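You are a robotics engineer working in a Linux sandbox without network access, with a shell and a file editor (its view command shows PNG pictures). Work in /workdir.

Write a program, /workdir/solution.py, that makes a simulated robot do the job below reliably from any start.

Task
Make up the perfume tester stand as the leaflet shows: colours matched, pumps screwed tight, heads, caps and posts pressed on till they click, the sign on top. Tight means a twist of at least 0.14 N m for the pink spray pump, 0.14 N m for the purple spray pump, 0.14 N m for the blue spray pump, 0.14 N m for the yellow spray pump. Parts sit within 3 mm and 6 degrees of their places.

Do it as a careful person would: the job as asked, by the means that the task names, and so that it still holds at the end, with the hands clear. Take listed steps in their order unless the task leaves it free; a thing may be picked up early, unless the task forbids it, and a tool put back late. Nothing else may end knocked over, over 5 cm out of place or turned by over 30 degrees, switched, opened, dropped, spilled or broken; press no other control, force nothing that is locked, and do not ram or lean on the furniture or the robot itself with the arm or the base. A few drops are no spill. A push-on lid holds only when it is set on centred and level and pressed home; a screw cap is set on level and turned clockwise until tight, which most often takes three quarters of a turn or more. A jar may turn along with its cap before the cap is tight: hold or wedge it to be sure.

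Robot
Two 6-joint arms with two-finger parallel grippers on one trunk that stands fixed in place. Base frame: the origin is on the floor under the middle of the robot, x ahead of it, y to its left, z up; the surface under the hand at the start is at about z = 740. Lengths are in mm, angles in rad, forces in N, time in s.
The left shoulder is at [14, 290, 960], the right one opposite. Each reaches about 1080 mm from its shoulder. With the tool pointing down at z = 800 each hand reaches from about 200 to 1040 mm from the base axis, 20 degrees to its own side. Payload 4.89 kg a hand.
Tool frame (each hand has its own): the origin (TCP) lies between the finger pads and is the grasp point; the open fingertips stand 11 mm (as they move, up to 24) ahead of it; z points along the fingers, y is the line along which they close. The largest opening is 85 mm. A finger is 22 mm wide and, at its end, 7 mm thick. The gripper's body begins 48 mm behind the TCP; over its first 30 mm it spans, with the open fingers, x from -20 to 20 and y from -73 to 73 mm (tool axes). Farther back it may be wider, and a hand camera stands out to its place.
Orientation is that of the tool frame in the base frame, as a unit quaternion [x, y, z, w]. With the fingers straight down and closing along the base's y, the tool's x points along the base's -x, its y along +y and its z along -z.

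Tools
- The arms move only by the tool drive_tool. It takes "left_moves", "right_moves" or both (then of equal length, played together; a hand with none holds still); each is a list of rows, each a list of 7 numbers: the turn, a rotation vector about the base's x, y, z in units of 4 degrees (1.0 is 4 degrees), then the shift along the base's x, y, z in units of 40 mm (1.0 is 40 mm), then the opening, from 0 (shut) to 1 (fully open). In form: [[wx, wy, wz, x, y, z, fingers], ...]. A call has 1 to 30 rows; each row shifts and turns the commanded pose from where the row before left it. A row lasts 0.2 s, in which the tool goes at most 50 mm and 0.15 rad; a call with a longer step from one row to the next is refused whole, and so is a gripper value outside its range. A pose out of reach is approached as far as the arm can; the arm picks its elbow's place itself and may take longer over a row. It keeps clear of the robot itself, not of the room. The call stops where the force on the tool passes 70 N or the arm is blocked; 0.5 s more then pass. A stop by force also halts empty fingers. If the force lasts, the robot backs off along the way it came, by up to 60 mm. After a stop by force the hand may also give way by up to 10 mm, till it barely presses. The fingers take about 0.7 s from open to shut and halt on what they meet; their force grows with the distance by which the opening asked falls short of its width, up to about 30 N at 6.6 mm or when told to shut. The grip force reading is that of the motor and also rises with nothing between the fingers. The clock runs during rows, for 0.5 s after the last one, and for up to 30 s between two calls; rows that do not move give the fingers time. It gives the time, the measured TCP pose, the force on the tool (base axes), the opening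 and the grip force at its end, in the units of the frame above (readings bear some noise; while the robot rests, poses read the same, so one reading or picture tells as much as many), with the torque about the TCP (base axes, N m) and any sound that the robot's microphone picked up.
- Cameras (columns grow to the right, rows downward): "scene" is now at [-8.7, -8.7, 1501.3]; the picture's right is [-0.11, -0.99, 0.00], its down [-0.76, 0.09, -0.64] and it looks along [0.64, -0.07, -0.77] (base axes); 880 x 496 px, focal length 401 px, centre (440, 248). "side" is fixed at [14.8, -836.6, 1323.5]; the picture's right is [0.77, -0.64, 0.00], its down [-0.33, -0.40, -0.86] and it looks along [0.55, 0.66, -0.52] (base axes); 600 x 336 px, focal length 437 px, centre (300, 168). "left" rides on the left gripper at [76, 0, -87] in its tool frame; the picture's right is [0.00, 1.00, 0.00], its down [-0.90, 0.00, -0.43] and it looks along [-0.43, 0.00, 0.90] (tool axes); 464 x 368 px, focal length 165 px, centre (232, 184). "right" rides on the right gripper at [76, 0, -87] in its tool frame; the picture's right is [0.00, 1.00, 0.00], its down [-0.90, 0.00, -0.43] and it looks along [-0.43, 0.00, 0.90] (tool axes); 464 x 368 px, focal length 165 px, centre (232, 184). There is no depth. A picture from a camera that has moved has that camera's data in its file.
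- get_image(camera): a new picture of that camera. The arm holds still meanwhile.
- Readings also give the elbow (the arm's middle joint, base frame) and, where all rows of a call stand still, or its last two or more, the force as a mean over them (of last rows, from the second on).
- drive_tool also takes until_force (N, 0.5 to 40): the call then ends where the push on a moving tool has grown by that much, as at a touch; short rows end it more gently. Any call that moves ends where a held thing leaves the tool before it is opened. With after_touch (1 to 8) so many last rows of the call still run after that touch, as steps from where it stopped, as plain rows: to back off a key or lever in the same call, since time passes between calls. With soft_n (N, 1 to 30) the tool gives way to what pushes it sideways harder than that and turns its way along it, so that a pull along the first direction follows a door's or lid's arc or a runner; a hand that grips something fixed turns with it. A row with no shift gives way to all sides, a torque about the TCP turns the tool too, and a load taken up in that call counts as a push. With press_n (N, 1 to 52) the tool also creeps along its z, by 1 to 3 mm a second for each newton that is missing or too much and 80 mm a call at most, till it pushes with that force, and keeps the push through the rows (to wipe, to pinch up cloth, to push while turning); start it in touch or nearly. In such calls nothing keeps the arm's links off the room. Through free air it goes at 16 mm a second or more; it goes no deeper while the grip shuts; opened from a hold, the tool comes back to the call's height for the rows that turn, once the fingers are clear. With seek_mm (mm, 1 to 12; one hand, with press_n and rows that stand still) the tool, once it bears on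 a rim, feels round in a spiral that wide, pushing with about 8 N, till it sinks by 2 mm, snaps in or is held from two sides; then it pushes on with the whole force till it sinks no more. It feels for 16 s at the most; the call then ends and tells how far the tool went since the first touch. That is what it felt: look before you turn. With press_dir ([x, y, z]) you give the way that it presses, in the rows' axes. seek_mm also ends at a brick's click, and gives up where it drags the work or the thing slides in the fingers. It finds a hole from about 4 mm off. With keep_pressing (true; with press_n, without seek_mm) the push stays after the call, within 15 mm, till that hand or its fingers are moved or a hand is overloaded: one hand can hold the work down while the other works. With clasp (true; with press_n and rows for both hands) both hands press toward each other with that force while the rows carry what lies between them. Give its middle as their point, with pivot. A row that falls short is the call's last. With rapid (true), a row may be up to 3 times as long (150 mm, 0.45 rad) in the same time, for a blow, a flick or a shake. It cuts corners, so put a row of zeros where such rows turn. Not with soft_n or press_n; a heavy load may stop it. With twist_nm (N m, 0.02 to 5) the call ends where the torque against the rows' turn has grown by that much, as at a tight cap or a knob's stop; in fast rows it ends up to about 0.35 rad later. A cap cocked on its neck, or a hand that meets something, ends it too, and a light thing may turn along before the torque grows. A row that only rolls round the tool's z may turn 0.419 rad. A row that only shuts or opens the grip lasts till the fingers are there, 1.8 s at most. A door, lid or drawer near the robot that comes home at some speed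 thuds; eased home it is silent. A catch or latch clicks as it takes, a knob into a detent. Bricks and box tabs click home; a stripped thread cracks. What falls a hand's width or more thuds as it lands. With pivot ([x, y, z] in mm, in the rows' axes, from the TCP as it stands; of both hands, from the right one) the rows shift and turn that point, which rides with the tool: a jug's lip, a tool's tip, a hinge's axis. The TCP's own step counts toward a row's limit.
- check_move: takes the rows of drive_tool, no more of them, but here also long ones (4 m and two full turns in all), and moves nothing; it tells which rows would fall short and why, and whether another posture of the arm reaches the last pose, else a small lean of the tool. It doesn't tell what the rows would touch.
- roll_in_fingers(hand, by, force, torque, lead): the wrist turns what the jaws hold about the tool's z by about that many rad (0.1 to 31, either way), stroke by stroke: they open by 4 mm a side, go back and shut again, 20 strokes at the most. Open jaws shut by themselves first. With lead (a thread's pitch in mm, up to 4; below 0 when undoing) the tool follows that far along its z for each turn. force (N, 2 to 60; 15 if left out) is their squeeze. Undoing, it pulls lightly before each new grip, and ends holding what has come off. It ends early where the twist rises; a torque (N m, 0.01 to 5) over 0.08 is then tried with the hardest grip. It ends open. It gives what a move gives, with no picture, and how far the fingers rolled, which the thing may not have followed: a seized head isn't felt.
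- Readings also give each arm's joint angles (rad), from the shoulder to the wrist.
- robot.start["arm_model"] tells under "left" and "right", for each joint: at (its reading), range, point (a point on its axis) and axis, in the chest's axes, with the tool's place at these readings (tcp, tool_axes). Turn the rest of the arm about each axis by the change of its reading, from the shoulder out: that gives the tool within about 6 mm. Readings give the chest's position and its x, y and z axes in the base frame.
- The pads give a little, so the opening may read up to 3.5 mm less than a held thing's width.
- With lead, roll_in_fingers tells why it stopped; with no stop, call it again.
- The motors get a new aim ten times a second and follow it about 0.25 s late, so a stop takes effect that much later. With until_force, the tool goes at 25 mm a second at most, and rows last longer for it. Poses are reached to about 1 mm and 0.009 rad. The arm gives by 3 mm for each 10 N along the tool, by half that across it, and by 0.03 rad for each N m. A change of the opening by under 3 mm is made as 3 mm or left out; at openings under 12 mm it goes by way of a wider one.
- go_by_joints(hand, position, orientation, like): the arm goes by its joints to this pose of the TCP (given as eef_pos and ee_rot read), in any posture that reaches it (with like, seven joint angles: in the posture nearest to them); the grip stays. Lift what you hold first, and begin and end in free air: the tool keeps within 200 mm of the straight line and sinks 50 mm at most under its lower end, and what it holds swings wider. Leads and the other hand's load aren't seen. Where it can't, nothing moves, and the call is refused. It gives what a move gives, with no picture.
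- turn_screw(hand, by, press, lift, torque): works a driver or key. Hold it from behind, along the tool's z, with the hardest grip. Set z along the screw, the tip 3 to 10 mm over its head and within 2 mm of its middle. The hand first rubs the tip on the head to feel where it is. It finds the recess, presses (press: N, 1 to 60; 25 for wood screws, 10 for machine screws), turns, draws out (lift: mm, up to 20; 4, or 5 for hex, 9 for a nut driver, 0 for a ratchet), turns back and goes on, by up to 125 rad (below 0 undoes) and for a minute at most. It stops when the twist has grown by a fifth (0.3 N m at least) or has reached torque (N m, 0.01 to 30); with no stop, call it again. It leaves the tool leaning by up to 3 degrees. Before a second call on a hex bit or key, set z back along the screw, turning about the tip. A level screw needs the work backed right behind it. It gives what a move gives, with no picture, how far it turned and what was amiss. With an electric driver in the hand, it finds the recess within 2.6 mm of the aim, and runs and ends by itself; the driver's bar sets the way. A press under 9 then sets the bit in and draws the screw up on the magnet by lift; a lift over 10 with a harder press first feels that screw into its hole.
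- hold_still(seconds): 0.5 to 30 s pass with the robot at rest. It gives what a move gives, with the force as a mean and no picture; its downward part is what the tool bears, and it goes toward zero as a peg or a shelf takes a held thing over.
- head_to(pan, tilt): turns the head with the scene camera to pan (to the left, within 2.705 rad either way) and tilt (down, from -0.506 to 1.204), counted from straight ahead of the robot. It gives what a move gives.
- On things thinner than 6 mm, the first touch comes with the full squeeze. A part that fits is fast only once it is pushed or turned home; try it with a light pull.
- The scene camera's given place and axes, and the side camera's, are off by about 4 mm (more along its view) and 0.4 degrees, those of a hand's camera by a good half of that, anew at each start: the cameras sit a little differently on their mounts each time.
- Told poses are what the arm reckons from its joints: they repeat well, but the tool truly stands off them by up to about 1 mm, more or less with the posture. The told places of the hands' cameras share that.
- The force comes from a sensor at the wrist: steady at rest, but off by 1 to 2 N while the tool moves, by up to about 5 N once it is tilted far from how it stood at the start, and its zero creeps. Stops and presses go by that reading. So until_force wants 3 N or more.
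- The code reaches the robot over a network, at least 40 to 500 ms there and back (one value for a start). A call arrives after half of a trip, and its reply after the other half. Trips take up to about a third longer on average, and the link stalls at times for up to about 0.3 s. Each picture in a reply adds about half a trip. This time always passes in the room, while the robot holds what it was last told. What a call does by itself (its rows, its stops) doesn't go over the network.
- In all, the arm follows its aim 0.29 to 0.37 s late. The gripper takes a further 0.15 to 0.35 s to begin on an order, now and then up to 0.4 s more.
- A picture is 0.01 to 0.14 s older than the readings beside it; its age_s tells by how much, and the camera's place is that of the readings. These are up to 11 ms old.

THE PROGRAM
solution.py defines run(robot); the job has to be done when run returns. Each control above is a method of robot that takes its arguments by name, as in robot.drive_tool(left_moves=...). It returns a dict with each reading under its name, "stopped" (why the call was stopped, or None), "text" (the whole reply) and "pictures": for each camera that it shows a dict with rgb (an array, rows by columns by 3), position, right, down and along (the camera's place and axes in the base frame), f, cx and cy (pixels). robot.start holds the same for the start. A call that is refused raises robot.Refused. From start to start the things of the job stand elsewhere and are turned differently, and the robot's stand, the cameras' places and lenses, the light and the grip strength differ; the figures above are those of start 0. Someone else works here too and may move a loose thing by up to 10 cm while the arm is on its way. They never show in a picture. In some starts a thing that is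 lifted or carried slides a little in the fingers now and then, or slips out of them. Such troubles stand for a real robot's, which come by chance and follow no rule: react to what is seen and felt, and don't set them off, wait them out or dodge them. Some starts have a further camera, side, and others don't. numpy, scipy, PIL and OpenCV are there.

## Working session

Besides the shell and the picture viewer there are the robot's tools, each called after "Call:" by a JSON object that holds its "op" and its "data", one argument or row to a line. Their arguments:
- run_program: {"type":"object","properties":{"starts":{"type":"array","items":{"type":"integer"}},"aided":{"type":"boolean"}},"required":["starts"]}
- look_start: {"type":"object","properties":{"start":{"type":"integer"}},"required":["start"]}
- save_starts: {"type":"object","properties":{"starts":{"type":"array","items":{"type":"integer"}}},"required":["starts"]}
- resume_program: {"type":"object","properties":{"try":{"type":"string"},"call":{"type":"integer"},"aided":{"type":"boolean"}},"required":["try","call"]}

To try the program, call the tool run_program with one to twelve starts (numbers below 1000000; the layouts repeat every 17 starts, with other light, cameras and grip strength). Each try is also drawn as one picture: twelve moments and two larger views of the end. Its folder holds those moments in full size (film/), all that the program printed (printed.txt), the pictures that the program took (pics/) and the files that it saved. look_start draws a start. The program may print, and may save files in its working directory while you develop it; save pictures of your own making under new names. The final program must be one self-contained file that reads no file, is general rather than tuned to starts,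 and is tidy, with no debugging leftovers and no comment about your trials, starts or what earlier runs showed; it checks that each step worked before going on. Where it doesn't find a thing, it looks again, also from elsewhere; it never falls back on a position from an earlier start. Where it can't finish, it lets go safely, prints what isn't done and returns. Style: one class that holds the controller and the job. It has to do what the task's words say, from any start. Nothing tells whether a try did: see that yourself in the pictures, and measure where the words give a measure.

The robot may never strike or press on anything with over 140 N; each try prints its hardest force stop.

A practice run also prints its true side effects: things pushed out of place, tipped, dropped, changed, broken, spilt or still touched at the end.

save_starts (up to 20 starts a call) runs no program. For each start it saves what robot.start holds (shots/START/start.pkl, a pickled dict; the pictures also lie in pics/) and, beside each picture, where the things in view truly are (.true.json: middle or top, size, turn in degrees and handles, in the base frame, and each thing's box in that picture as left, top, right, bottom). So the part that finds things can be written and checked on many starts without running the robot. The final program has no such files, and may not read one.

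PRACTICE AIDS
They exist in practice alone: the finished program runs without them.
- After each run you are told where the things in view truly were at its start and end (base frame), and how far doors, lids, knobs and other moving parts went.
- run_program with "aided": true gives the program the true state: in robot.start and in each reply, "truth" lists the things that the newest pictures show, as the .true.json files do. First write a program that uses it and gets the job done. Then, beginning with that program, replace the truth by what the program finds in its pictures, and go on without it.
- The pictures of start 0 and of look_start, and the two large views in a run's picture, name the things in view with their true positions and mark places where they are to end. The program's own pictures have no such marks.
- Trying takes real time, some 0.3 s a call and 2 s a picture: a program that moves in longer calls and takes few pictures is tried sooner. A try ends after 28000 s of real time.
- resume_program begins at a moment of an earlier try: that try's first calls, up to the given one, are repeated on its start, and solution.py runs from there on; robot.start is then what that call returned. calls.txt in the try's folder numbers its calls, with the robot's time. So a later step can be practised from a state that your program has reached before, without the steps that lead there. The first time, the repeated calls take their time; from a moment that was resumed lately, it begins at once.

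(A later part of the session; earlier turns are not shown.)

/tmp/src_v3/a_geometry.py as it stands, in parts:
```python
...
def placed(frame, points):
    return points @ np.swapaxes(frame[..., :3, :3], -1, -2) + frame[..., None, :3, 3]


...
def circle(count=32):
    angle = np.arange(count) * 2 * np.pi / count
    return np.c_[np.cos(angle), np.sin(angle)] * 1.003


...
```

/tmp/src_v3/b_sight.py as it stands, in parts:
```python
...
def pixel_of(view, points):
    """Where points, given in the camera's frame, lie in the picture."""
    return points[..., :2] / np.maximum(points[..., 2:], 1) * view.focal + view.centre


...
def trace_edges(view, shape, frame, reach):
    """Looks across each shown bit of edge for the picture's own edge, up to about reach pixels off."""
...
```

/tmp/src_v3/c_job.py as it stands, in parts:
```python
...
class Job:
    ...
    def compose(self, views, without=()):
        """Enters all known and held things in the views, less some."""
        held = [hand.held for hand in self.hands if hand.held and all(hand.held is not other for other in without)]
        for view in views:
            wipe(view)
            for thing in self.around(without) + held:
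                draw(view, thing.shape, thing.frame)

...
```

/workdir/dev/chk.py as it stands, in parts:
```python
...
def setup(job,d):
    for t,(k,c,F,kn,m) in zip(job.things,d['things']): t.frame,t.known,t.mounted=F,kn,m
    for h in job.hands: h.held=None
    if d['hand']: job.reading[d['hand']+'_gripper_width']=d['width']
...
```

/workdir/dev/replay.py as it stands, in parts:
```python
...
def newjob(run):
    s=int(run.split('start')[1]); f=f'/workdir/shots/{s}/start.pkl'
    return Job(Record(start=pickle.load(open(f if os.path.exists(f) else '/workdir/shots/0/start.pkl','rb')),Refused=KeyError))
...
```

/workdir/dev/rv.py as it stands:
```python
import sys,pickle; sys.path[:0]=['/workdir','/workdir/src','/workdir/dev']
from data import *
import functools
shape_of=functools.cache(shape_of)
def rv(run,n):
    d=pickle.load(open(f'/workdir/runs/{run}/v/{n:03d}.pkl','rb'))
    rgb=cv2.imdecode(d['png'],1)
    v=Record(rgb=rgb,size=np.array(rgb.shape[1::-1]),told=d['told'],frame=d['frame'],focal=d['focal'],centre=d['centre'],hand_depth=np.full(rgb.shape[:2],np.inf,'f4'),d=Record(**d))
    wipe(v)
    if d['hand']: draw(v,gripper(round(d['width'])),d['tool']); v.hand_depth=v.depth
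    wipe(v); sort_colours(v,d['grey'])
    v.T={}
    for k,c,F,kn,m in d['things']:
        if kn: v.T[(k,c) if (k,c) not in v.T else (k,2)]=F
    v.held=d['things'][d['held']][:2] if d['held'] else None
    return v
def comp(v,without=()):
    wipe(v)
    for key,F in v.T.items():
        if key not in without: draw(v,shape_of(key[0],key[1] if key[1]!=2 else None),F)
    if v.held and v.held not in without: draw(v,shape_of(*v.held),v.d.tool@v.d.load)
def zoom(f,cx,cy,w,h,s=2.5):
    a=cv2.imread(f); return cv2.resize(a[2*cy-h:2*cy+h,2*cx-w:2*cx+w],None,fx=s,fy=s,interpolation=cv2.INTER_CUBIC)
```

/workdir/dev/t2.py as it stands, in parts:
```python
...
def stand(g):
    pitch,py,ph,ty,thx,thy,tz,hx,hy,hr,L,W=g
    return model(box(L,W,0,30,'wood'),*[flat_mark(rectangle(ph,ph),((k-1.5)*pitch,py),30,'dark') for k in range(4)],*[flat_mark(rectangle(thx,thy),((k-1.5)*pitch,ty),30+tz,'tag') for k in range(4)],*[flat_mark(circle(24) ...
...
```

```bash
cd /workdir && sed -n 420,831p src/c_job.py
```

```text
                    return
                self.spot([thing], views)
            if thing.known and self.examine(thing):
                return
        raise RuntimeError("it isn't found")

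    def fit_on_seat(self, part, views, seat):
        """Fits a part that is thought to be on a seat, at whatever height. Gives None if it isn't there."""
        self.compose(views, [part])
        heights = np.arange(0, SEATING[part.kind].rim + 3, 3)
        fit = self.best_fit(part, views, [(nudged(seat, UP * height), (0.5, 0.5, 1.5, 0, 0, 0.01), -height / 400)
                                          for height in heights])
        return fit.frame if min(fit.support, fit.merit) > CLEAR + 0.05 else None

    def on_seat(self, part, views):
        """Tells whether a lost part has come to rest on its seat, and notes it if so."""
        if (frame := self.fit_on_seat(part, views, self.seat_of(part))) is not None:
            part.frame, part.known, part.mounted, part.upset = frame, True, True, False
        return part.mounted

    def examine(self, part):
        """Finds from close by how a part rests, which may be askew. Tells whether it is truly there."""
        shape, middle = part.shape, placed(part.frame, part.shape.middle)[0]
        views = self.circle_round(middle, middle[2] + 125)
        self.compose(views, [part])
        match, frames = matcher(views, shape), [part.frame]
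        for rest in spins(24) @ self.rests(part, True)[:, None]:
            rest = nudged(rest, (middle - placed(rest, shape.middle)[:, 0]) * (1, 1, 0))
            frames.append(climb(match, shape, self.upheld(part, rest), self.chance, 4)[0])
        frames += [pose(place) @ spun(np.pi) @ pose(-place) @ frame for frame in frames if abs(frame[2, 2]) < 0.5
                   for place in placed(frame, shape.middle)]
        fit = self.best_fit(part, views, [(frame, spread, bonus + 0.04 * (frame[2, 2] > 0.9)) for frame in frames
                                          for spread, bonus in ((FLAT, 0), ((3, 3, 3, 0.15, 0.15, 0.1), -0.08))])
        part.frame, part.known = fit.frame, min(fit.support, fit.merit) > CLEAR
        return part.known

    # ------------------------------------------------------------ grasping

    def best_tool(self, tools, opening, without, hands):
        """For each hand, the least cost among the poses, for reach and for room on the way in, and its number."""
        shape, costs = gripper(round(opening)), np.full((len(hands), len(tools)), np.inf)
        usable = np.flatnonzero((tools[:, 2, 2] < 0.1) & (abs(tools[:, 2, 1]) < 0.52))
        usable = usable[bottom_of(shape, tools[usable]) > TABLE + 2]
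        gaps = np.full(len(usable), np.inf)
        for back in (0, 20, APPROACH, 70, 100):
            gaps = np.minimum(gaps, self.room(drawn_back(tools[usable], back), shape.skin, without))
            usable, gaps = usable[gaps > 2.5], gaps[gaps > 2.5]
            if not len(usable):
                break
        else:
            both = np.vstack([tools[usable], drawn_back(tools[usable], 100)])
            costs[:, usable] = [self.strain(hand, both, without).reshape(2, -1).max(0) for hand in hands]
            costs[:, usable] += 6 * ramp(gaps, 9, 2.5) + 2 * ramp(gaps, 22, 9) + 8 * abs(tools[usable, 2, 1])
        costs += self.daring * self.chance.random(costs.shape)
        return costs.min(1), costs.argmin(1)

    def turned(self, part, frames):
        """The poses together with those that look the same for this part."""
        return (np.reshape(frames, (-1, 1, 4, 4)) @ spins(SYMMETRY.get(part.kind, 24))).reshape(-1, 4, 4)

    def plan(self, errands, direct, least=np.inf):
        """The cheapest way to take a part to its seat or, if not direct, to a spare place; None if none costs less.

        Each errand is a part, all of one kind, and the pose that it is taken from.
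        """
        best, goals_of = None, self.seat_of if direct else self.spare_places
        errands = [(part, frame, self.turned(part, goals_of(part))) for part, frame in errands]
        for hold, (part, frame, goals) in itertools.product(holds_for(errands[0][0].kind), errands):
            if least < hold.cost + 1 + part.tries or direct and not hold.seats:
                continue
            grasps, opening = self.turned(part, frame) @ hold.tool, hold.width + 8
            costs, picks = self.best_tool(grasps, opening, [part], self.hands)
            costs += hold.cost + part.tries + self.daring * self.chance.random()
            costs += [0.7 * hand.parked for hand in self.hands]
            if costs.min() < least:
                costs += self.best_tool(goals @ hold.tool, opening, self.column(part), self.hands)[0]
            if costs.min() < least:
                least, index = costs.min(), costs.argmin()
                best = Record(cost=least, direct=direct, part=part, frame=frame, hand=self.hands[index], hold=hold,
                              grasp=grasps[picks[index]])
        return best

    def spare_places(self, part):
        """Some poses in which a part could rest on the table, clear of all else."""
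        rests = self.rests(part, True)[int(part.kind == "pump"):2]
        frames = (pose(self.chance.uniform((500, -400, 0), (850, 400, 0), (300, 3)))
                  @ spun(self.chance.uniform(0, 2 * np.pi, 300)) @ rests[np.arange(300) % len(rests)])
        gaps = self.cloud([part]).query(placed(frames, part.shape.skin[::10]))[0].min(1)
        return frames[np.argsort(-np.minimum(gaps, 60), kind="stable")[:16]]

    def sight(self, part, hand):
        """Measures a loose part and its neighbours from close by. Tells whether it is still about where it was."""
        view, before = self.look(hand), part.frame
        self.compose([view], [part])
        coloured = climb(matcher([view], part.shape), part.shape, before[None], self.chance, 3.5)[0]
        fit = self.best_fit(part, [view], [(before, FLAT, 0.1), (coloured, FLAT, 0)])
        part.known = fit.support > 0.3 and fit.colour > -0.35 and fit.support + fit.colour > 0.3
        if part.known:
            part.frame = fit.frame
        self.refresh(view)
        for other in self.neighbours(part, 40):
            self.compose([view], [other])
            self.measure(other, [view], FLAT)
        return part.known and norm(part.frame[:3, 3] - before[:3, 3]) < 10

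    def fetch(self, plan):
        """Takes a part as planned, looking twice on the way in, and lifts it."""
        part, hand, hold = plan.part, plan.hand, plan.hold
        hand.opening = hold.width + 8
        self.travel(hand, drawn_back(plan.grasp, 100))
        for legs in ([(90, 10), (30, 5)], [(25, 5), (5, 5), (0, 2)]):
            if not self.sight(part, hand):
                raise RuntimeError("it has moved")
            grasps = part.frame @ spins(SYMMETRY.get(part.kind, 720)) @ hold.tool
            grasp = grasps[np.argmax((grasps[:, :3, :3] * plan.grasp[:3, :3]).sum((1, 2)))]
            if self.room(drawn_back(grasp, np.arange(0, 90, 15)), self.skin_of(hand), [part]).min() < 1.2:
                raise RuntimeError("something is in the way")
            for back, pace in legs:
                if self.drive(hand, drawn_back(grasp, back), pace=pace, rest=1, until_force=5) and back:
                    self.lose(part)
                    raise RuntimeError("the fingers met something")
        self.set_fingers(hand, 0)
        if not -4 < self.width(hand) - hold.width < 1.5:
            self.lose(part)
            raise RuntimeError("the fingers missed it")
        shift, turn = step_between(np.eye(4), inv(self.tool(hand)) @ grasp)
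        hand.load = pose((shift[0], PAD_OFFSET, shift[2]), turn * (0, 1, 0)) @ inv(hold.tool)
        hand.held, hand.origin, part.known = part, self.tool(hand) @ hand.load, False
        hand.goes = 2 * plan.direct
        self.measure_load(hand, self.look(hand), carried=False)
        self.drive(hand, nudged(hand.aim, UP * 30), pace=10)

    def measure_load(self, hand, view, carried=True):
        """Finds how the held part sits in the fingers, where it may have slid down. Tells whether that is clear."""
        part, pivot = hand.held, view.tool @ pose(UP * 15)
        if self.width(hand) < 2:
            raise RuntimeError("it has slipped out")
        level = unit(np.cross(pivot[:3, 1], UP))
        pivot[:3, :3] = np.transpose([level, pivot[:3, 1], np.cross(level, pivot[:3, 1])])
        starts = [(part.frame, (0.3 if carried else 1, 0.3, 0.4, 0.003, 0.003, 0.003), 0.06)]
        starts += [(nudged(part.frame, -UP * slide), (0.3, 0.3, 1.5, 0.003, 0.005, 0.003), -slide / 1000)
                   for slide in range(3, 39 * carried, 3)]
        self.compose([view], [part])
        fit = self.best_fit(part, [view], starts, pivot)
        if fit.support > CLEAR:
            part.frame, hand.load = fit.frame, inv(view.tool) @ fit.frame
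        return fit.support > CLEAR or fit.colour > 0.3

    def goal_for(self, hand, goal):
        """The goal, turned as the held part allows so that it is handiest; or None if it can't be reached."""
        goals = self.turned(hand.held, goal)
        (cost,), (index,) = self.best_tool(goals @ inv(hand.load), self.width(hand) + 8, self.column(hand.held), [hand])
        return goals[index] if np.isfinite(cost) else None

    def release(self, hand):
        """Lets go of what the hand holds, and draws back."""
        if hand.held:
            self.put(hand.held, self.tool(hand) @ hand.load)
        hand.held = None
        if not hand.opening:
            self.set_fingers(hand, round(self.width(hand)) + 9)
        self.drive(hand, drawn_back(hand.aim, APPROACH), pace=15, rest=1)

    def set_down(self, hand):
        """Puts the held part down where it is handy to take anew or, failing that, back where it was."""
        part = hand.held
        goals = [self.goal_for(hand, place) for _ in range(2) for place in self.spare_places(part)]
        goals = [goal for goal in goals if goal is not None][:12] or [hand.origin]
        onward = self.plan([(part, goal) for goal in goals], True)
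        goal = onward.frame if onward else goals[0]
        self.travel(hand, nudged(goal, UP * 60) @ inv(hand.load))
        self.measure_load(hand, self.look(hand))
        for height, pace in ((50, 10), (10, 5), (-4, 1.5)):
            if self.drive(hand, nudged(goal, UP * height) @ inv(hand.load), pace=pace, until_force=4):
                break
        self.release(hand)
        part.frame, part.upset = goal, True

    # ------------------------------------------------------------ assembling

    def sight_seat(self, view, part):
        """Measures the stand, and what a part goes on to, from close by. Gives the part's seat."""
        self.compose([view], [self.stand])
        if self.measure(self.stand, [view], (1.5, 1.5, 0, 0, 0, 0.005)) < CLEAR:
            self.stand.known = False
            raise RuntimeError("the stand isn't where it was")
        kinds = {"pump": ["bottle"], "head": ["pump"], "cap": ["pump", "head"]}.get(part.kind, [])
        below, seat = [self.thing(kind, part.colour) for kind in kinds], self.seat_of(part)
        self.compose([view], below)
        change, support = fit_body([view], below, (0.6, 0.6, 0, 0, 0, 0), pose(seat[:3, 3]))
        if below and support < 0.3 and not part.mounted:
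            self.lose(below[-1])
            raise RuntimeError(f"the {below[-1].kind} isn't there")
        return change @ seat if support > 0.35 else seat

    def height(self, hand, seat):
        """How high the held part is over a seat."""
        return (self.tool(hand) @ hand.load - seat)[2, 3]

    def lower(self, hand, seat):
        """Lowers the held part toward a seat until it rests on something. Gives its height over the seat."""
        seating, start = SEATING[hand.held.kind], self.height(hand, seat)
        near = seating.rim + 3
        legs = [(start - 4, 4, 4), (near, 4, seating.feel)] if start > near + 8 else [(near, 4, 4)]
        for height, pace, force in legs + [(seating.rest - 4, 1.2, seating.feel)]:
            if self.drive(hand, nudged(seat, UP * height) @ inv(hand.load), pace=pace, rest=1, until_force=force):
                break
        return self.height(hand, seat)

    def feel_in(self, hand, seat):
        """Lowers the held part into a seat. Where it stops on the rim, it is lifted and tried a little to the side."""
        seating, heights = SEATING[hand.held.kind], []
        inside = (seating.rim + seating.rest) / 2
        shifts = TAPS * seating.spacing + 0.3 * min(self.daring, 1) * self.chance.uniform(-1, 1, 3) * (1, 1, 0)
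        for shift in shifts:
            heights.append(self.lower(hand, seat @ pose(shift)))
            if not inside < heights[-1] < seating.rim + 6:
                break
            self.drive(hand, nudged(hand.aim, UP * (seating.rim + 7 - heights[-1])))
        else:
            heights.append(self.lower(hand, seat @ pose(shifts[np.argmin(heights)])))
        if heights[-1] > max(inside, seating.rest + 5):
            raise RuntimeError("it doesn't go in")
        return heights[-1]

    def insert(self, hand, seat):
        """Sets the held part on its seat, pushes it on if it is to click, and lets go."""
        part, seating = hand.held, SEATING[hand.held.kind]
        spin, self.clicked = inv(self.seat_of(part)) @ seat, False
        hand.goes -= 1
        self.travel(hand, nudged(seat, UP * (seating.gap + 10)) @ inv(hand.load))
        for last in (False, True):
            view = self.look(hand)
            if not self.measure_load(hand, view):
                raise RuntimeError("it sits askew in the fingers")
            seat = self.sight_seat(view, part) @ spin
            if not last:
                self.drive(hand, nudged(seat, UP * seating.gap) @ inv(hand.load), rest=1)
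        height = self.feel_in(hand, seat)
        if seating.push:
            self.push(hand, height + 1, seating.push)
        part.mounted, part.upset = True, False
        part.fast = self.clicked if seating.push else part.kind != "pump"
        self.release(hand)
        part.frame = nudged(self.seat_of(part) @ spin, UP * seating.rest * (not part.fast))

    def push(self, hand, depth, force):
        """Pushes down until it clicks, the force is reached or the depth is used up. Tells whether it clicked."""
        start = hand.aim
        for step in np.arange(3, depth + force / 2.3, 3):
            if self.clicked or self.reading[hand.name + "_ft_force"][2] > force:
                break
            self.drive(hand, nudged(start, UP * -step), pace=1)
        self.drive(hand, nudged(hand.aim, UP * max(self.tool(hand)[2, 3] - hand.aim[2, 3], 0)))
        return self.clicked

    def inspect(self, part, hand):
        """Checks by sight that a part is on its seat. Gives the seat, and the part's height over it."""
        view = self.look(hand)
        seat = self.sight_seat(view, part)
        if (frame := self.fit_on_seat(part, [view], seat)) is None:
            self.lose(part)
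            raise RuntimeError("it isn't on its seat")
        part.frame = at_height(self.seat_of(part), frame[2, 3])
        return seat, (frame - seat)[2, 3]

    def from_above(self, part, tips, opening):
        """Brings a hand over a mounted part. Gives the hand, and its pose with the tips at that height on the part."""
        holds = spins(24) @ pose(UP * (tips + fingertip(opening))) @ DOWN
        frame = at_height(self.seat_of(part), part.frame[2, 3])
        costs, picks = self.best_tool(frame @ holds, opening, self.column(part), self.hands)
        if np.isinf(costs).all():
            raise RuntimeError("there is no room over it")
        index = np.argmin(costs + [2 * hand.parked for hand in self.hands])
        hand, hold = self.hands[index], holds[picks[index]]
        hand.opening = opening
        self.travel(hand, drawn_back(frame @ hold, APPROACH))
        seat, height = self.inspect(part, hand)
        tool = nudged(seat, UP * max(height, 0)) @ hold
        self.drive(hand, drawn_back(tool, APPROACH - 15), pace=10, rest=1)
        return hand, tool

    def press(self, part):
        """Presses a part home with the shut fingertips. One that stays down after two full presses is home, too."""
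        clicks = SEATING[part.kind].push
        hand, tool = self.from_above(part, part.shape.corners[:, 2].max(), 0)
        self.clicked, down = False, (part.frame - self.seat_of(part))[2, 3] < 1.5
        for back, pace in ((5, 5), (-10, 1.2)):
            if self.drive(hand, drawn_back(tool, back), pace=pace, until_force=5):
                break
        part.fast = self.push(hand, 8, 50 if clicks else 15) or not clicks or part.pressed and down
        part.pressed = True
        self.drive(hand, drawn_back(tool, APPROACH), pace=15, rest=1)
        return hand

    def screw(self, pump):
        """Turns a pump down until the twist is well over what counts as tight."""
        hand, tool = self.from_above(pump, 4, 42)
        if self.drive(hand, tool, pace=4, rest=1, until_force=6):
            raise RuntimeError("the fingers met something")
        self.set_fingers(hand, 0)
        if abs(self.width(hand) - 28.5) > 3:
            raise RuntimeError("the fingers missed it")
        for _ in range(5):
            self.reading = self.robot.roll_in_fingers(hand=hand.name, by=8, force=30, torque=TWIST, lead=3)
            pump.fast = "torque asked" in (self.reading["stopped"] or "")
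            if pump.fast:
                break
        hand.aim = self.tool(hand)
        self.set_fingers(hand, 44)
        self.release(hand)
        return hand

    def finish(self, part, hand=None):
        """Makes a mounted part fast, unless the hand that is still over it has done so, and checks it."""
        if not (part.fast and hand):
            hand = self.screw(part) if part.kind == "pump" else self.press(part)
        if not part.fast:
            raise RuntimeError("it doesn't get fast")
        if self.inspect(part, hand)[1] > 3.5 and not SEATING[part.kind].push:
            part.fast = False
            raise RuntimeError("it sits too high")
        part.frame, part.done = self.seat_of(part), True

    def advance(self, part, plan):
        """Takes a part on from the state that it is in. What else is taken or held is put down out of the way."""
        if not self.stand.known:
            return self.locate(self.stand)
        if plan:
            self.fetch(plan)
        hand = next((hand for hand in self.hands if hand.held), None)
        if hand:
            seat = self.goal_for(hand, self.seat_of(part)) if hand.held is part and hand.goes else None
            if seat is None:
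                return self.set_down(hand)
            self.insert(hand, seat)
        elif not part.known:
            return self.locate(part)
        elif not part.mounted:
            raise RuntimeError("there is no way to take it")
        self.finish(part, hand)

    def choose(self, parts):
        """The part to work on next and, if something is to be taken, the plan for that.

        A part goes straight to its seat or, if that is awkward, by way of a spare place. If it can't be taken at
        all, a neighbour is moved aside.
        """
        begun = list(filter(self.holder, parts)) + [part for part in parts if part.mounted or not part.known]
        if begun or not self.stand.known or any(hand.held for hand in self.hands):
            return (begun + parts)[0], None
        errands = [(part, part.frame) for part in parts]
        if plan := self.plan(errands, True):
            relay = not plan.part.upset and self.plan([(plan.part, plan.frame)], False, plan.cost - 7)
            return plan.part, relay or plan
        if plan := self.plan(errands, False):
            return plan.part, plan
        part = min(parts, key=lambda part: part.tries)
        plans = (self.plan([(other, other.frame)], False) for other in self.neighbours(part, 70))
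        return part, next(filter(None, plans), None)

    def recover(self):
        """After a trouble: notes a lost load, and opens and draws back the empty hands."""
        for hand in self.hands:
            hand.aim = self.tool(hand)
            if hand.held:
                self.drive(hand, rest=3)
            if hand.held and self.width(hand) < 2:
                hand.held.frame = hand.aim @ hand.load
                self.lose(hand.held)
                hand.held = None
            if not (hand.parked or hand.held):
                self.release(hand)

    def attempt(self, name, action, *arguments):
        """Does something, and gets clear again if it goes wrong. Tells whether it went well."""
        try:
            action(*arguments)
            return True
        except (RuntimeError, self.robot.Refused) as trouble:
            print(f"{name}: {trouble}")
        for _ in range(2):
            with contextlib.suppress(RuntimeError, self.robot.Refused):
                self.recover()
                break
        return False

    def undone(self):
        return [part for kind in SEATING for part in self.all_of(kind) if not part.done]

    def due(self):
        """The parts of the leaflet's first unfinished step that are still worth a try."""
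        undone = self.undone()
        return [part for part in undone if part.kind == undone[0].kind and part.tries < TRIES]

    def run(self):
        ready = any(self.attempt("the table", self.get_bearings, shift) for shift in (0, 20, -20))
        while ready and (parts := self.due()):
            self.daring = min(part.tries for part in parts) / 2
            part, plan = self.choose(parts)
            self.attempt(part.name, self.advance, part, plan)
            part.tries += 1
        for hand in self.hands:
            if hand.held:
                self.attempt(hand.held.name, self.set_down, hand)
            self.attempt("the hands", self.park, hand)
        left = ", ".join(part.name for part in self.undone())
        print(f"Not done: {left}" if left else "The stand is made up.")


def run(robot):
    Job(robot).run()
```

```bash
cd /workdir && cat src/d_dev.py build.py && cat dev/chk.py && cat lg.py && cat dev/crop.py
```

```text
import time as _time, traceback as _tb, pickle as _pk, os as _os, re as _re
np.set_printoptions(precision=2, suppress=True, linewidth=250)
def _s(a):
    if isinstance(a, Record):
        if hasattr(a, 'hold'): return f"plan({a.part.name} {a.hand.name} {'' if a.direct else 'RELAY '}cost={a.cost:.1f} w={a.hold.width} lean={np.degrees(np.arctan2(-a.hold.tool[0,2],-a.hold.tool[2,2])):.0f} at={_s(a.grasp)})"
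        if hasattr(a, 'rgb'): return f"v{getattr(a,'n','')}"
        return getattr(a, 'name', 'rec')
    if isinstance(a, np.ndarray) and a.shape == (4, 4): return f"{a[:3,3]}z{a[:3,2]}y{np.degrees(np.arctan2(-a[0,1],a[1,1])):.1f}"
    if isinstance(a, np.ndarray): return str(a) if a.size < 12 else f"arr{a.shape}"
    if isinstance(a, (list, tuple)): return '[' + ','.join(_s(b) for b in a[:6]) + (f'..{len(a)}' if len(a) > 6 else '') + ']'
    if isinstance(a, float): return f"{a:.2f}"
    return str(a)
_L = Record(depth=0, n=0, calls=0, f=None, job=None, views=[])
def _log(*a):
    print(f"{_L.job.reading['time_s']:6.1f} #{_L.calls}", ' ' * _L.depth + ' '.join(str(b) for b in a), file=_L.f, flush=True)
class _Robot:
    def __init__(s, r): s.r = r; s.start = r.start; s.Refused = r.Refused
    def __getattr__(s, name):
        def call(**k):
            r = getattr(s.r, name)(**k); _L.calls += 1
            if name not in ('get_image', 'check_move'):
                h = k.get('hand') or ('left' if 'left_moves' in k else 'right'); rows = k.get(h + '_moves', [])
                known = ('time_s', 'left_', 'right_', 'chest', 'head pan')
                t = [l for l in r['text'].split('\n') if l and not l.startswith(known)]
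                _log('>', name[:5], h[0], len(rows), {a: b for a, b in k.items() if 'moves' not in a and a != 'hand'} or '', r[h + '_eef_pos'], 'F', r[h + '_ft_force'], 'Tz', r[h + '_wrist_torque'][2], 'w', r[h + '_gripper_width'], r[h + '_finger_force'], t or '')
            elif r.get('truth'): _L.truth = r['truth']
            return r
        return call
def _overlay(v, items, name):
    a = cv2.resize(v.rgb[..., ::-1].copy(), None, fx=2, fy=2, interpolation=cv2.INTER_CUBIC)
    for sh, T in items:
        C = inv(v.frame) @ T; e = edges_in(v, sh, C)
        for q in (pixel_of(v, placed(C, e[:, 0])) + .5) * 2 - .5: cv2.circle(a, tuple(int(u) for u in np.round(q)), 0, (0, 255, 0), -1)
    cv2.imwrite(name, a, [cv2.IMWRITE_JPEG_QUALITY, 88])
def _flush(job):
    for v, held in _L.views[-1:]:
        if v.hand:
            w = copy.copy(v); wipe(w); items = [(t.shape, t.frame) for t in job.around()]
            if held and v.hand.held is held: items.append((held.shape, v.tool @ v.hand.load))
            for it in items: draw(w, *it)
            _overlay(w, items, f'v/{v.n:03d}.jpg')
    _L.views = []
def _trace(name, after=None, quiet=False):
    f = getattr(Job, name)
    def g(self, *a, **k):
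        t = _time.process_time(); pre = after(self, a, None, None) if after else None
        if not quiet: _log(name, ' '.join(_s(b) for b in a))
        _L.depth += 1
        try: r = f(self, *a, **k)
        except Exception as e:
            _L.depth -= 1; _log('!!', name, repr(e)); raise
        _L.depth -= 1
        if quiet: _log(name, ' '.join(_s(b) for b in a), '->', _s(r), after(self, a, r, pre) if after else '', f'{_time.process_time()-t:.1f}s')
        return r
    setattr(Job, name, g)
def _d(A, B): s, w = step_between(A, B); return f"d{s} r{np.degrees(w)}"
for _n in ('get_bearings', 'locate', 'fetch', 'insert', 'release', 'press', 'screw', 'advance', 'recover', 'park', 'from_above', 'set_down', 'lose'):
    if hasattr(Job, _n): _trace(_n)
for _n in ('search', 'push', 'lower', 'sight', 'on_seat'):
    if hasattr(Job, _n): _trace(_n, quiet=True)
def _fr(s, a, r, pre): return a[0].frame if pre is None else _d(pre, a[0].frame) + ' ' + _s(a[0].frame)
_trace('measure', _fr, True); _trace('examine', _fr, True)
def _wrap(name, text):
    f = getattr(Job, name)
    def g(self, *a, **k):
        r = f(self, *a, **k); _log(name, text(self, a, r)); return r
    setattr(Job, name, g)
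_wrap('best_fit', lambda s, a, r: f"{a[0].name} {_s(a[1])} sup {r.support:.2f} col {r.colour:.2f} {_d(a[2][0][0], r.frame)}")
_fit_body = fit_body
def fit_body(views, things, spread, pivot):
    r = _fit_body(views, things, spread, pivot)
    if things and spread[0] == 0.6: _log('below', things[0].name, f'sup {r[1]:.2f}')
    return r
_wrap('sight_seat', lambda s, a, r: f"{a[1].name} {(r - s.seat_of(a[1]))[:3, 3]}")
_wrap('inspect', lambda s, a, r: f"{a[0].name} h {r[1]:.2f}")
_trace('calibrate', lambda s, a, r, pre: 0 if pre is None else f"{_d(np.eye(4), a[0].twist)} sag {a[0].sag:.2f} {_s(s.stand.frame)}", True)
_look, _drive = Job.look, Job.drive
def _look2(self, hand=None):
    v = _look(self, hand); v.n = _L.n; _L.n += 1; _log('look', v.n)
    _L.views.append((v, hand and hand.held))
    _pk.dump(dict(png=cv2.imencode('.png', v.rgb)[1], told=v.told, frame=v.frame, focal=v.focal, centre=v.centre, hand=hand and hand.name, tool=hand and v.tool, width=hand and self.width(hand), held=hand and hand.held and [t is hand.held for t in self.things].index(True), load=hand and hand.load, grey=np.median(self.greys[hand.name if hand else 'scene'] or [np.full(3, 90.0)], 0), things=[(t.kind, t.colour, t.frame, t.known, t.mounted) for t in self.things], truth=getattr(_L, 'truth', None)), open(f'v/{v.n:03d}.pkl', 'wb'))
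    return v
def _drive2(self, *a, **k):
    _flush(self); return _drive(self, *a, **k)
Job.look, Job.drive = _look2, _drive2
def run(robot):
    _os.makedirs('v', exist_ok=True); _L.f = open('log.txt', 'w'); t0 = _time.time()
    job = _L.job = Job(_Robot(robot))
    try: job.run()
    except Exception: _log(_tb.format_exc()); print(_tb.format_exc()[-600:])
    _log('END real', round(_time.time() - t0), 'cpu', round(_time.process_time()))
import sys
parts=[open('/workdir/src/a_geometry.py').read()]
for f in ('b_sight','c_job'): parts.append(open(f'/workdir/src/{f}.py').read().split('\n',1)[1])
if 'final' not in sys.argv:
    parts.append(open('/workdir/src/d_dev.py').read())
    for a in sys.argv[1:]: parts.append(open(a).read())
open('/workdir/solution.py','w').write('\n\n'.join(parts))
import sys; sys.path[:0]=['/workdir/dev']
from held import *
def setup(job,d):
    for t,(k,c,F,kn,m) in zip(job.things,d['things']): t.frame,t.known,t.mounted=F,kn,m
    for h in job.hands: h.held=None
    if d['hand']: job.reading[d['hand']+'_gripper_width']=d['width']
def go(run):
    job=newjob(run); out=[]; job.pockets=pickle.load(open(f"/workdir/dev/state{run.split('start')[1]}.pkl",'rb'))['pockets']
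    def view(n):
        d=raw(run,n); setup(job,d); h=next(h for h in job.hands if h.name==d['hand'])
        h.sag=(d['frame']-d['told'])[2,3]*0; h.twist=inv(d['told'])@d['frame']
        return mk(job,d),d,h
    log=open(f'/workdir/runs/{run}/log.txt').read()
    for g in grasps(run):
        v,d,h=view(g[0]); part=job.things[d['held']]; h.held=part; h.load=pose((0,PAD_OFFSET,0))@d['load']; part.frame=h.origin=d['tool']@h.load
        fits=[]; bf=job.best_fit
        job.best_fit=lambda *a:(fits.append((bf(*a),a[2][0][0])) or fits[-1][0])
        job.measure_load(h,v,False)
        for n in g[1:3]:
            v,d,h=view(n); h.held=part; part.frame=d['tool']@h.load
            try: job.measure_load(h,v)
            except RuntimeError: pass
        job.best_fit=bf
        out.append(('held',part.kind,run[9:],g[0],[round(f.support,2) for f,_ in fits],[round(norm((f.frame-F)[:3,3]),1) for f,F in fits]))
    for m in re.finditer(r'look (\d+)\n(?:(?!.*look ).*\n){0,5}?.* (inspect|sight_seat) (\w+) (\w+)',log):
        v,d,h=view(int(m[1])); part=job.thing(m[4],m[3]) if m[3]!='the' else None
        if part is None:
            if d['held']: continue
            part=min(job.all_of(m[4]),key=lambda t:norm((t.frame-d['tool'])[:2,3]))
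        if d['held']: h.held=job.things[d['held']]
        job.compose([v],[job.stand]); ss=job.measure(job.stand,[v],(1.5,1.5,0,0,0,.005))
        kinds={"pump": ["bottle"], "head": ["pump"], "cap": ["pump", "head"]}.get(part.kind, []); below=[job.thing(k,part.colour) for k in kinds]; seat=job.seat_of(part)
        job.compose([v],below); ch,bs=fit_body([v],below,(.6,.6,0,0,0,0),pose(seat[:3,3]))
        if d['held']: out.append(('seat',part.kind,run[9:],int(m[1]),round(ss,2),round(bs,2))); continue
        fits=[]; bf=job.best_fit; job.best_fit=lambda *a:(fits.append(bf(*a)) or fits[-1]); job.fit_on_seat(part,[v],ch@seat); job.best_fit=bf; f=fits[0]
        out.append(('insp',part.kind,run[9:],int(m[1]),round(ss,2),round(bs,2),round(f.support,2),round(f.merit,2),round((f.frame-seat)[2,3],1)))
    return out
if __name__=='__main__':
    import multiprocessing as mp
    with mp.Pool(2) as p: R=sum(p.map(go,RUNS[1:]),[])
    pickle.dump(R,open('/tmp/chk.pkl','wb'))
    for k in SEATING:
        H=[r for r in R if r[:2]==('held',k)]; print(k,'held n',len(H),'sup pct',np.percentile(sum([r[4] for r in H],[]),[0,5,25,50]))
        for r in H:
            if min(r[4])<.5 or max(r[5])>1.5: print('    ',r[2:])
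        S=[r for r in R if r[:2]==('seat',k)]
        if S: print('  seat stand',np.percentile([r[4] for r in S],[0,5,50]),'below',np.percentile([r[5] for r in S],[0,5,10,50]),[r[2:] for r in S if 0<r[5]<.35][:8])
        I=[r for r in R if r[:2]==('insp',k)]; print('  insp n',len(I),'stand',np.percentile([r[4] for r in I],[0,5,50]),'below',np.percentile([r[5] for r in I],[0,5,50]),'sup',np.percentile([r[6] for r in I],[0,5,25,50]),'h',np.percentile([r[8] for r in I],[0,5,25,50,75,95,100]))
        for r in I:
            if min(r[6:8])<.52: print('    ',r[2:])
import sys,re
# lg.py run from to [drop-regex]
run,a,b=sys.argv[1],int(sys.argv[2]),int(sys.argv[3]); drop=sys.argv[4] if len(sys.argv)>4 else '^$'; keep=sys.argv[5] if len(sys.argv)>5 else '.'
for l in open(f'/workdir/runs/{run}/log.txt'):
    m=re.match(r'\s*[\d.]+ #(\d+)\s+(.*)',l)
    if not m:
        print(l.rstrip()); continue
    if not a<=int(m[1])<=b: continue
    t=m[2]
    t=re.sub(r'"(left|right) joints allow[^"]*"(, )?','',t).replace(' []','')
    t=re.sub(r'stopped in row (\d+) \(\w+ hand\): the force on the tool changed by as much as was asked[^\'"]*',r'TOUCH\1',t)
    t=re.sub(r'z\[ ?-?0\. +-?0\. +-?1\. *\]','',t); t=re.sub(r' +',' ',t).replace('[ ','[').replace(' ]',']'); t=re.sub(r' \d+\.\ds$','',t)
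    t=re.sub(r"'stops so far[^']*'(, )?",'',t).replace(' []','').replace("'s line, as far along as the tool got",'')
    t=t.replace("'until_force': ",'uf').replace('> drive','>'); t=re.sub(r' Tz -?0\.0\d?','',t); t=re.sub(r'(\d)\.(?=[ \]])',r'\1',t); t=re.sub(r'\[v\d+,v\d+,[^\]]*\]','[vs]',t)
    if re.search(drop,t) or not re.search(keep,t): continue
    print(m[1],t[:230])
import sys; sys.path[:0]=['/workdir/dev']
from chk import *
# crop.py run x,y,z zoom size cols n n n ...
run=sys.argv[1]; p=np.array([[float(a) for a in sys.argv[2].split(',')]]); zoom,size,cols=map(int,sys.argv[3:6]); ims=[]
for n in sys.argv[6:]:
    d=raw(run,int(n)); rgb=cv2.imdecode(d['png'],1); q=placed(inv(d['frame']),p)[0]; c=q[:2]/q[2]*d['focal']+d['centre']
    M=np.array([[zoom,0,size/2-zoom*c[0]],[0,zoom,size/2-zoom*c[1]]]); im=cv2.warpAffine(rgb[...,::-1].copy(),M,(size,size),flags=cv2.INTER_CUBIC)
    cv2.putText(im,n,(3,14),0,.5,(0,255,255),1); ims.append(im)
mont(ims,'/workdir/view/a.png',cols)
```

```bash
cd /workdir && cat dev/held.py | head -60; cat z.py; grep -n "look 13[0-3]$" -A6 runs/015_start26/log.txt | cut -c1-220 | head -50
```

```text
import sys; sys.path[:0]=['/workdir/dev']
from replay import *
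from rv import rv,comp,shape_of
MID=dict(bottle=42.5,pump=-10,head=8,cap=16,post=59.55,sign=25)
NAME={v:k for k,v in KIND.items()}; NAME['post']='brass post'
def true_centre(d,kind,col,near):
    c=[np.array(t['centre']) for t in d['truth'] or [] if t['name'].endswith(NAME[kind]) and (not col or t['name'].startswith(col))]
    return min(c,key=lambda p:norm(p-near)) if c else None
def grasps(run):
    """lists of view numbers, one for each hold"""
    out=[]; last=None
    for f in sorted(glob.glob(f'/workdir/runs/{run}/v/*.pkl')):
        n=int(f[-7:-4]); d=raw(run,n); key=(d['hand'],d['held']) if d['held'] else None
        if key and key!=last: out.append([])
        if key: out[-1].append(n)
        last=key
    return out
if __name__=='__main__':
    R={}
    for run in RUNS[1:]:
        for g in grasps(run):
            d0=raw(run,g[0]); kind,col=d0['things'][d0['held']][:2]; L=d0['load']
            ln=round(np.degrees(np.arctan2(-inv(L)[0,2],-inv(L)[2,2]))/15)*15
            if len(g)<3: continue
            d=raw(run,g[2]); c=placed(d['tool']@L,np.array([[0,0,MID[kind]]]))[0]; c2=placed(d['tool']@d['load'],np.array([[0,0,MID[kind]]]))[0]
            t=true_centre(d,kind,col,c)
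            if t is None or norm(t-c)>40: continue
            Rm=(d['tool']@L)[:3,:3]
            R.setdefault((kind,ln),[]).append(np.r_[(c-t)@Rm,(c2-t)@Rm,np.degrees(step_between(L,d['load'])[1][1])])
    for k in sorted(R):
        a=np.array(R[k]); print(k,len(a),'geo med',np.median(a,0)[:3],'mad',1.5*np.median(abs(a-np.median(a,0)),0)[:3],'fit med',np.median(a,0)[3:],'mad',1.5*np.median(abs(a-np.median(a,0)),0)[3:])
import sys; sys.path[:0]=['/workdir']
import cv2; from mont import mont
# z.py cols w h cy run:n,n,n ...
cols,w,h,cy=map(int,sys.argv[1:5]); ims=[]
for a in sys.argv[5:]:
    run,ns=a.split(':')
    for n in ns.split(','):
        im=cv2.imread(f'/workdir/runs/{run}/v/{int(n):03d}.jpg'); im=im[max(2*cy-h//2,0):2*cy+h//2,464-w//2:464+w//2].copy(); cv2.putText(im,f'{run[9:]}:{n}',(3,14),0,.5,(0,255,255),1); ims.append(im)
mont(ims,'/workdir/view/a.png',cols)
992:1259.4 #518   look 130
993-1259.4 #518   best_fit the post [v130] sup 0.79 col 0.25 d[ 0.22 -0.04 -0.07] r[-0.05 -0.07 -0.  ]
994-1259.4 #519   > drive l 3  [609.9, 260.1, 937.7] F [-1.0, 0.5, -1.1] Tz 0.04 w 8.0 32.6 ["left joints allow a turn about the tool's z of: [3.665, -2.269]"]
995-1260.8 #519  insert left [541.58  -9.62 769.99]z[0. 0. 1.]y-130.6
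996-1260.8 #520   > drive l 30  [542.2, -8.0, 964.4] F [-1.0, 0.5, 0.3] Tz 0.05 w 8.0 33.6 ["left joints allow a turn about the tool's z of: [1.222, -4.712]"]
997:1267.9 #521   look 131
998-1267.9 #521   best_fit the post [v131] sup 0.82 col 0.01 d[ 0.19 -0.08 -0.28] r[-0.01  0.05  0.  ]
999-1267.9 #521   measure the stand [v131] [1.50,1.50,0,0,0,0.01] -> 0.71 d[-0.05 -1.89  0.  ] r[ 0.   -0.    0.13] [ 472.2 -120.6  740. ]z[0. 0. 1.]y-100.5 0.0s
1000-1267.9 #521   sight_seat the post [0. 0. 0.]
1001-1267.9 #522   > drive l 2  [540.3, -9.6, 955.1] F [-1.1, 0.5, -0.2] Tz 0.04 w 8.0 33.3 ["left joints allow a turn about the tool's z of: [1.222, -4.712]"]
1002:1269.3 #523   look 132
1003-1269.3 #523   best_fit the post [v132] sup 0.87 col -0.03 d[ 0.   -0.04 -0.1 ] r[0.01 0.05 0.  ]
1004-1269.3 #523   measure the stand [v132] [1.50,1.50,0,0,0,0.01] -> 0.79 d[-0.37 -0.74  0.  ] r[ 0.    0.   -0.09] [ 471.83 -121.33  740.  ]z[0. 0. 1.]y-100.6 0.0s
1005-1269.3 #523   sight_seat the post [0. 0. 0.]
1006-1269.3 #524    > drive l 3 {'until_force': 4} [540.6, -12.1, 950.3] F [-1.0, 0.3, -0.3] Tz 0.04 w 8.0 32.6 ["left joints allow a turn about the tool's z of: [1.222, -4.712]"]
1007-1271.0 #525    > drive l 5 {'until_force': 10} [539.7, -12.1, 935.3] F [-0.6, 0.3, -0.5] Tz 0.04 w 8.0 32.7 ["left joints allow a turn about the tool's z of: [1.222, -4.712]"]
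1008-1272.7 #526    > drive l 22 {'until_force': 10} [540.2, -12.3, 931.7] F [-0.9, 0.5, 0.6] Tz 0.04 w 8.0 32.9 ["left joints allow a turn about the tool's z of: [1.222, -4.712]", "stopped in row 9 (left hand): the forc
--
1101:1373.7 #592   look 133
1102-1373.7 #592   best_fit the post [v133] sup 0.84 col -0.03 d[-0.36 -0.    0.12] r[ 0.05  0.11 -0.  ]
1103-1373.7 #592   measure the stand [v133] [1.50,1.50,0,0,0,0.01] -> 0.81 d[ 0.    0.34 -0.  ] r[-0.    0.    0.05] [ 471.83 -121.    740.  ]z[0. 0. 1.]y-100.5 0.0s
1104-1373.7 #592   sight_seat the post [0. 0. 0.]
1105-1373.7 #593   > drive l 2  [539.8, -10.9, 954.6] F [-1.1, 0.6, 0.1] Tz 0.05 w 7.6 32.6 ["left joints allow a turn about the tool's z of: [1.222, -4.712]"]
1106-1375.1 #594   look 134
1107-1375.1 #594   best_fit the post [v134] sup 0.85 col 0.06 d[-0.17 -0.01  0.02] r[ 0.02  0.06 -0.  ]
```

```bash
cd /workdir && python - <<'E'
import cv2,numpy as np
ims=[cv2.imread(f'runs/{r}/v/{n:03d}.jpg') for r,n in (('015_start26',131),('015_start26',132),('015_start23',130),('015_start23',131))]
cv2.imwrite('view/a.png',np.vstack([np.hstack(ims[:2]),np.hstack(ims[2:])]))
E
```

```text
(no output)
```

View /workdir/view/a.png

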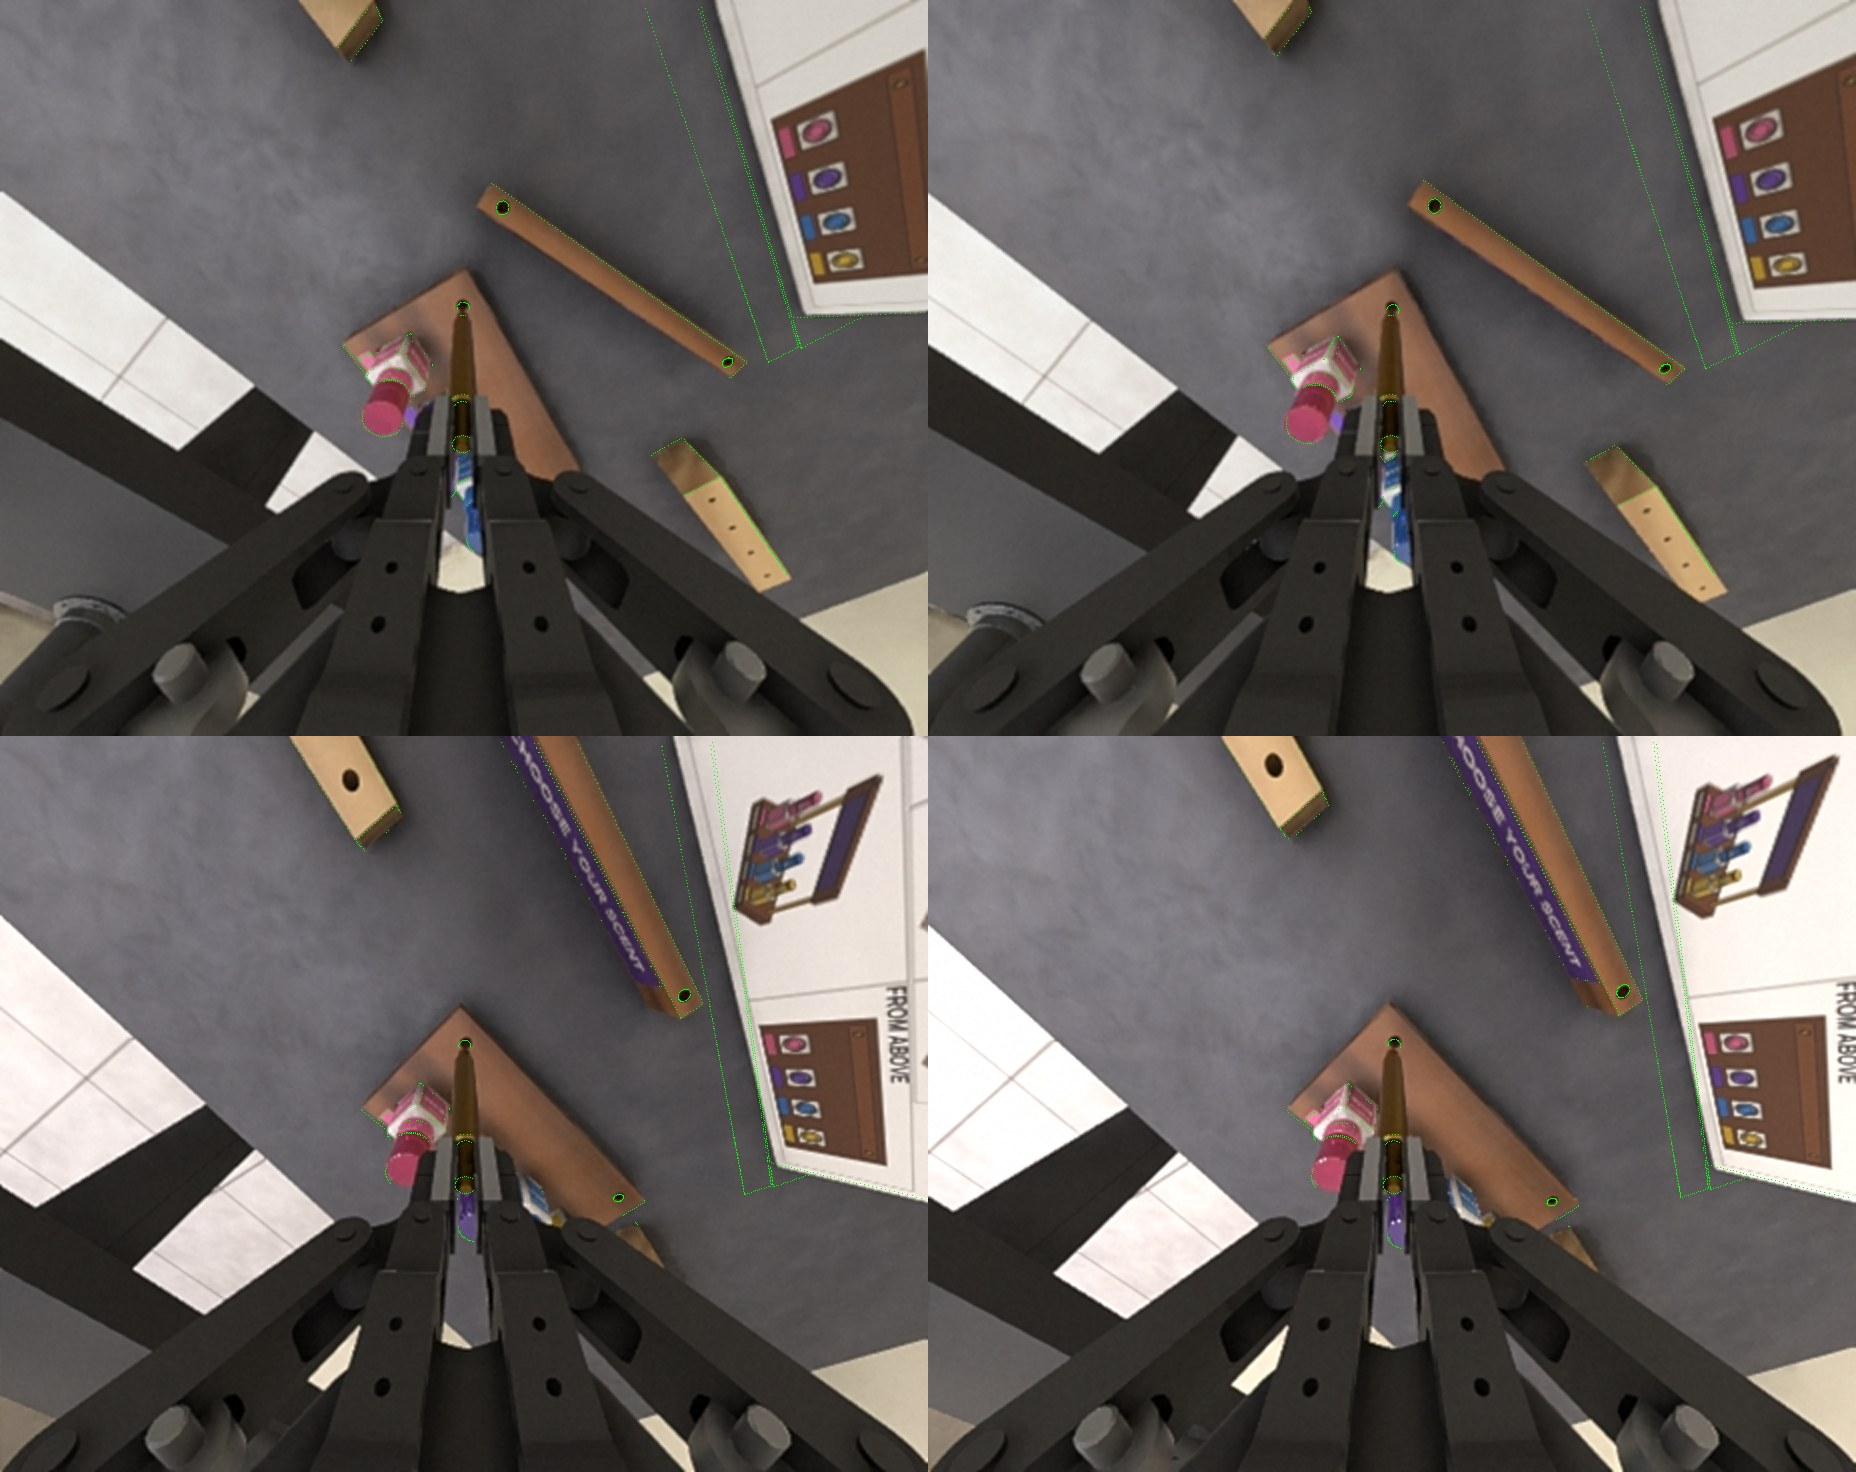

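```bash
cd /workdir && cat > dev/t10.py <<'E'
import sys; sys.path[:0]=['/workdir/dev']
from chk import *
import b_sight
ims=[]
for run,n in (('015_start26',131),('015_start23',130)):
    job=newjob(run); d=raw(run,n); setup(job,d); h=next(h for h in job.hands if h.name==d['hand']); h.twist=inv(d['told'])@d['frame']
    v=mk(job,d); h.held=job.things[d['held']]; h.held.frame=d['tool']@d['load']
    job.compose([v],[job.stand])
    C=inv(v.frame)@job.stand.frame
    tr=trace_edges(v,job.stand.shape,C,3)
    px=pixel_of(v,placed(C,tr.points)); c=np.array([232,190]); Z=7; size=900
    M=np.array([[Z,0,size/2-Z*c[0]],[0,Z,size/2-Z*c[1]]],float); im=cv2.warpAffine(v.rgb[...,::-1].copy(),M,(size,size),flags=cv2.INTER_CUBIC)
    for p,q,w in zip(px,tr.pixels,tr.weight):
        cv2.circle(im,tuple(np.int32(p*Z+M[:,2])),1,(0,255,0),-1)
        if w>0.05: cv2.circle(im,tuple(np.int32(q*Z+M[:,2])),1,(0,0,255),-1)
    ims.append(im); print(job.stand.frame[:3,3],[t['centre'] for t in d['truth'] if 'stand' in t['name']])
cv2.imwrite('view/a.png',np.hstack(ims))
E
OMP_NUM_THREADS=1 python dev/t10.py
```

```text
[ 472.25 -118.7   740.  ] [[474.0, -118.0, 755.0]]
[ 706.22 -163.23  740.  ] [[706.0, -164.0, 755.0]]
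```

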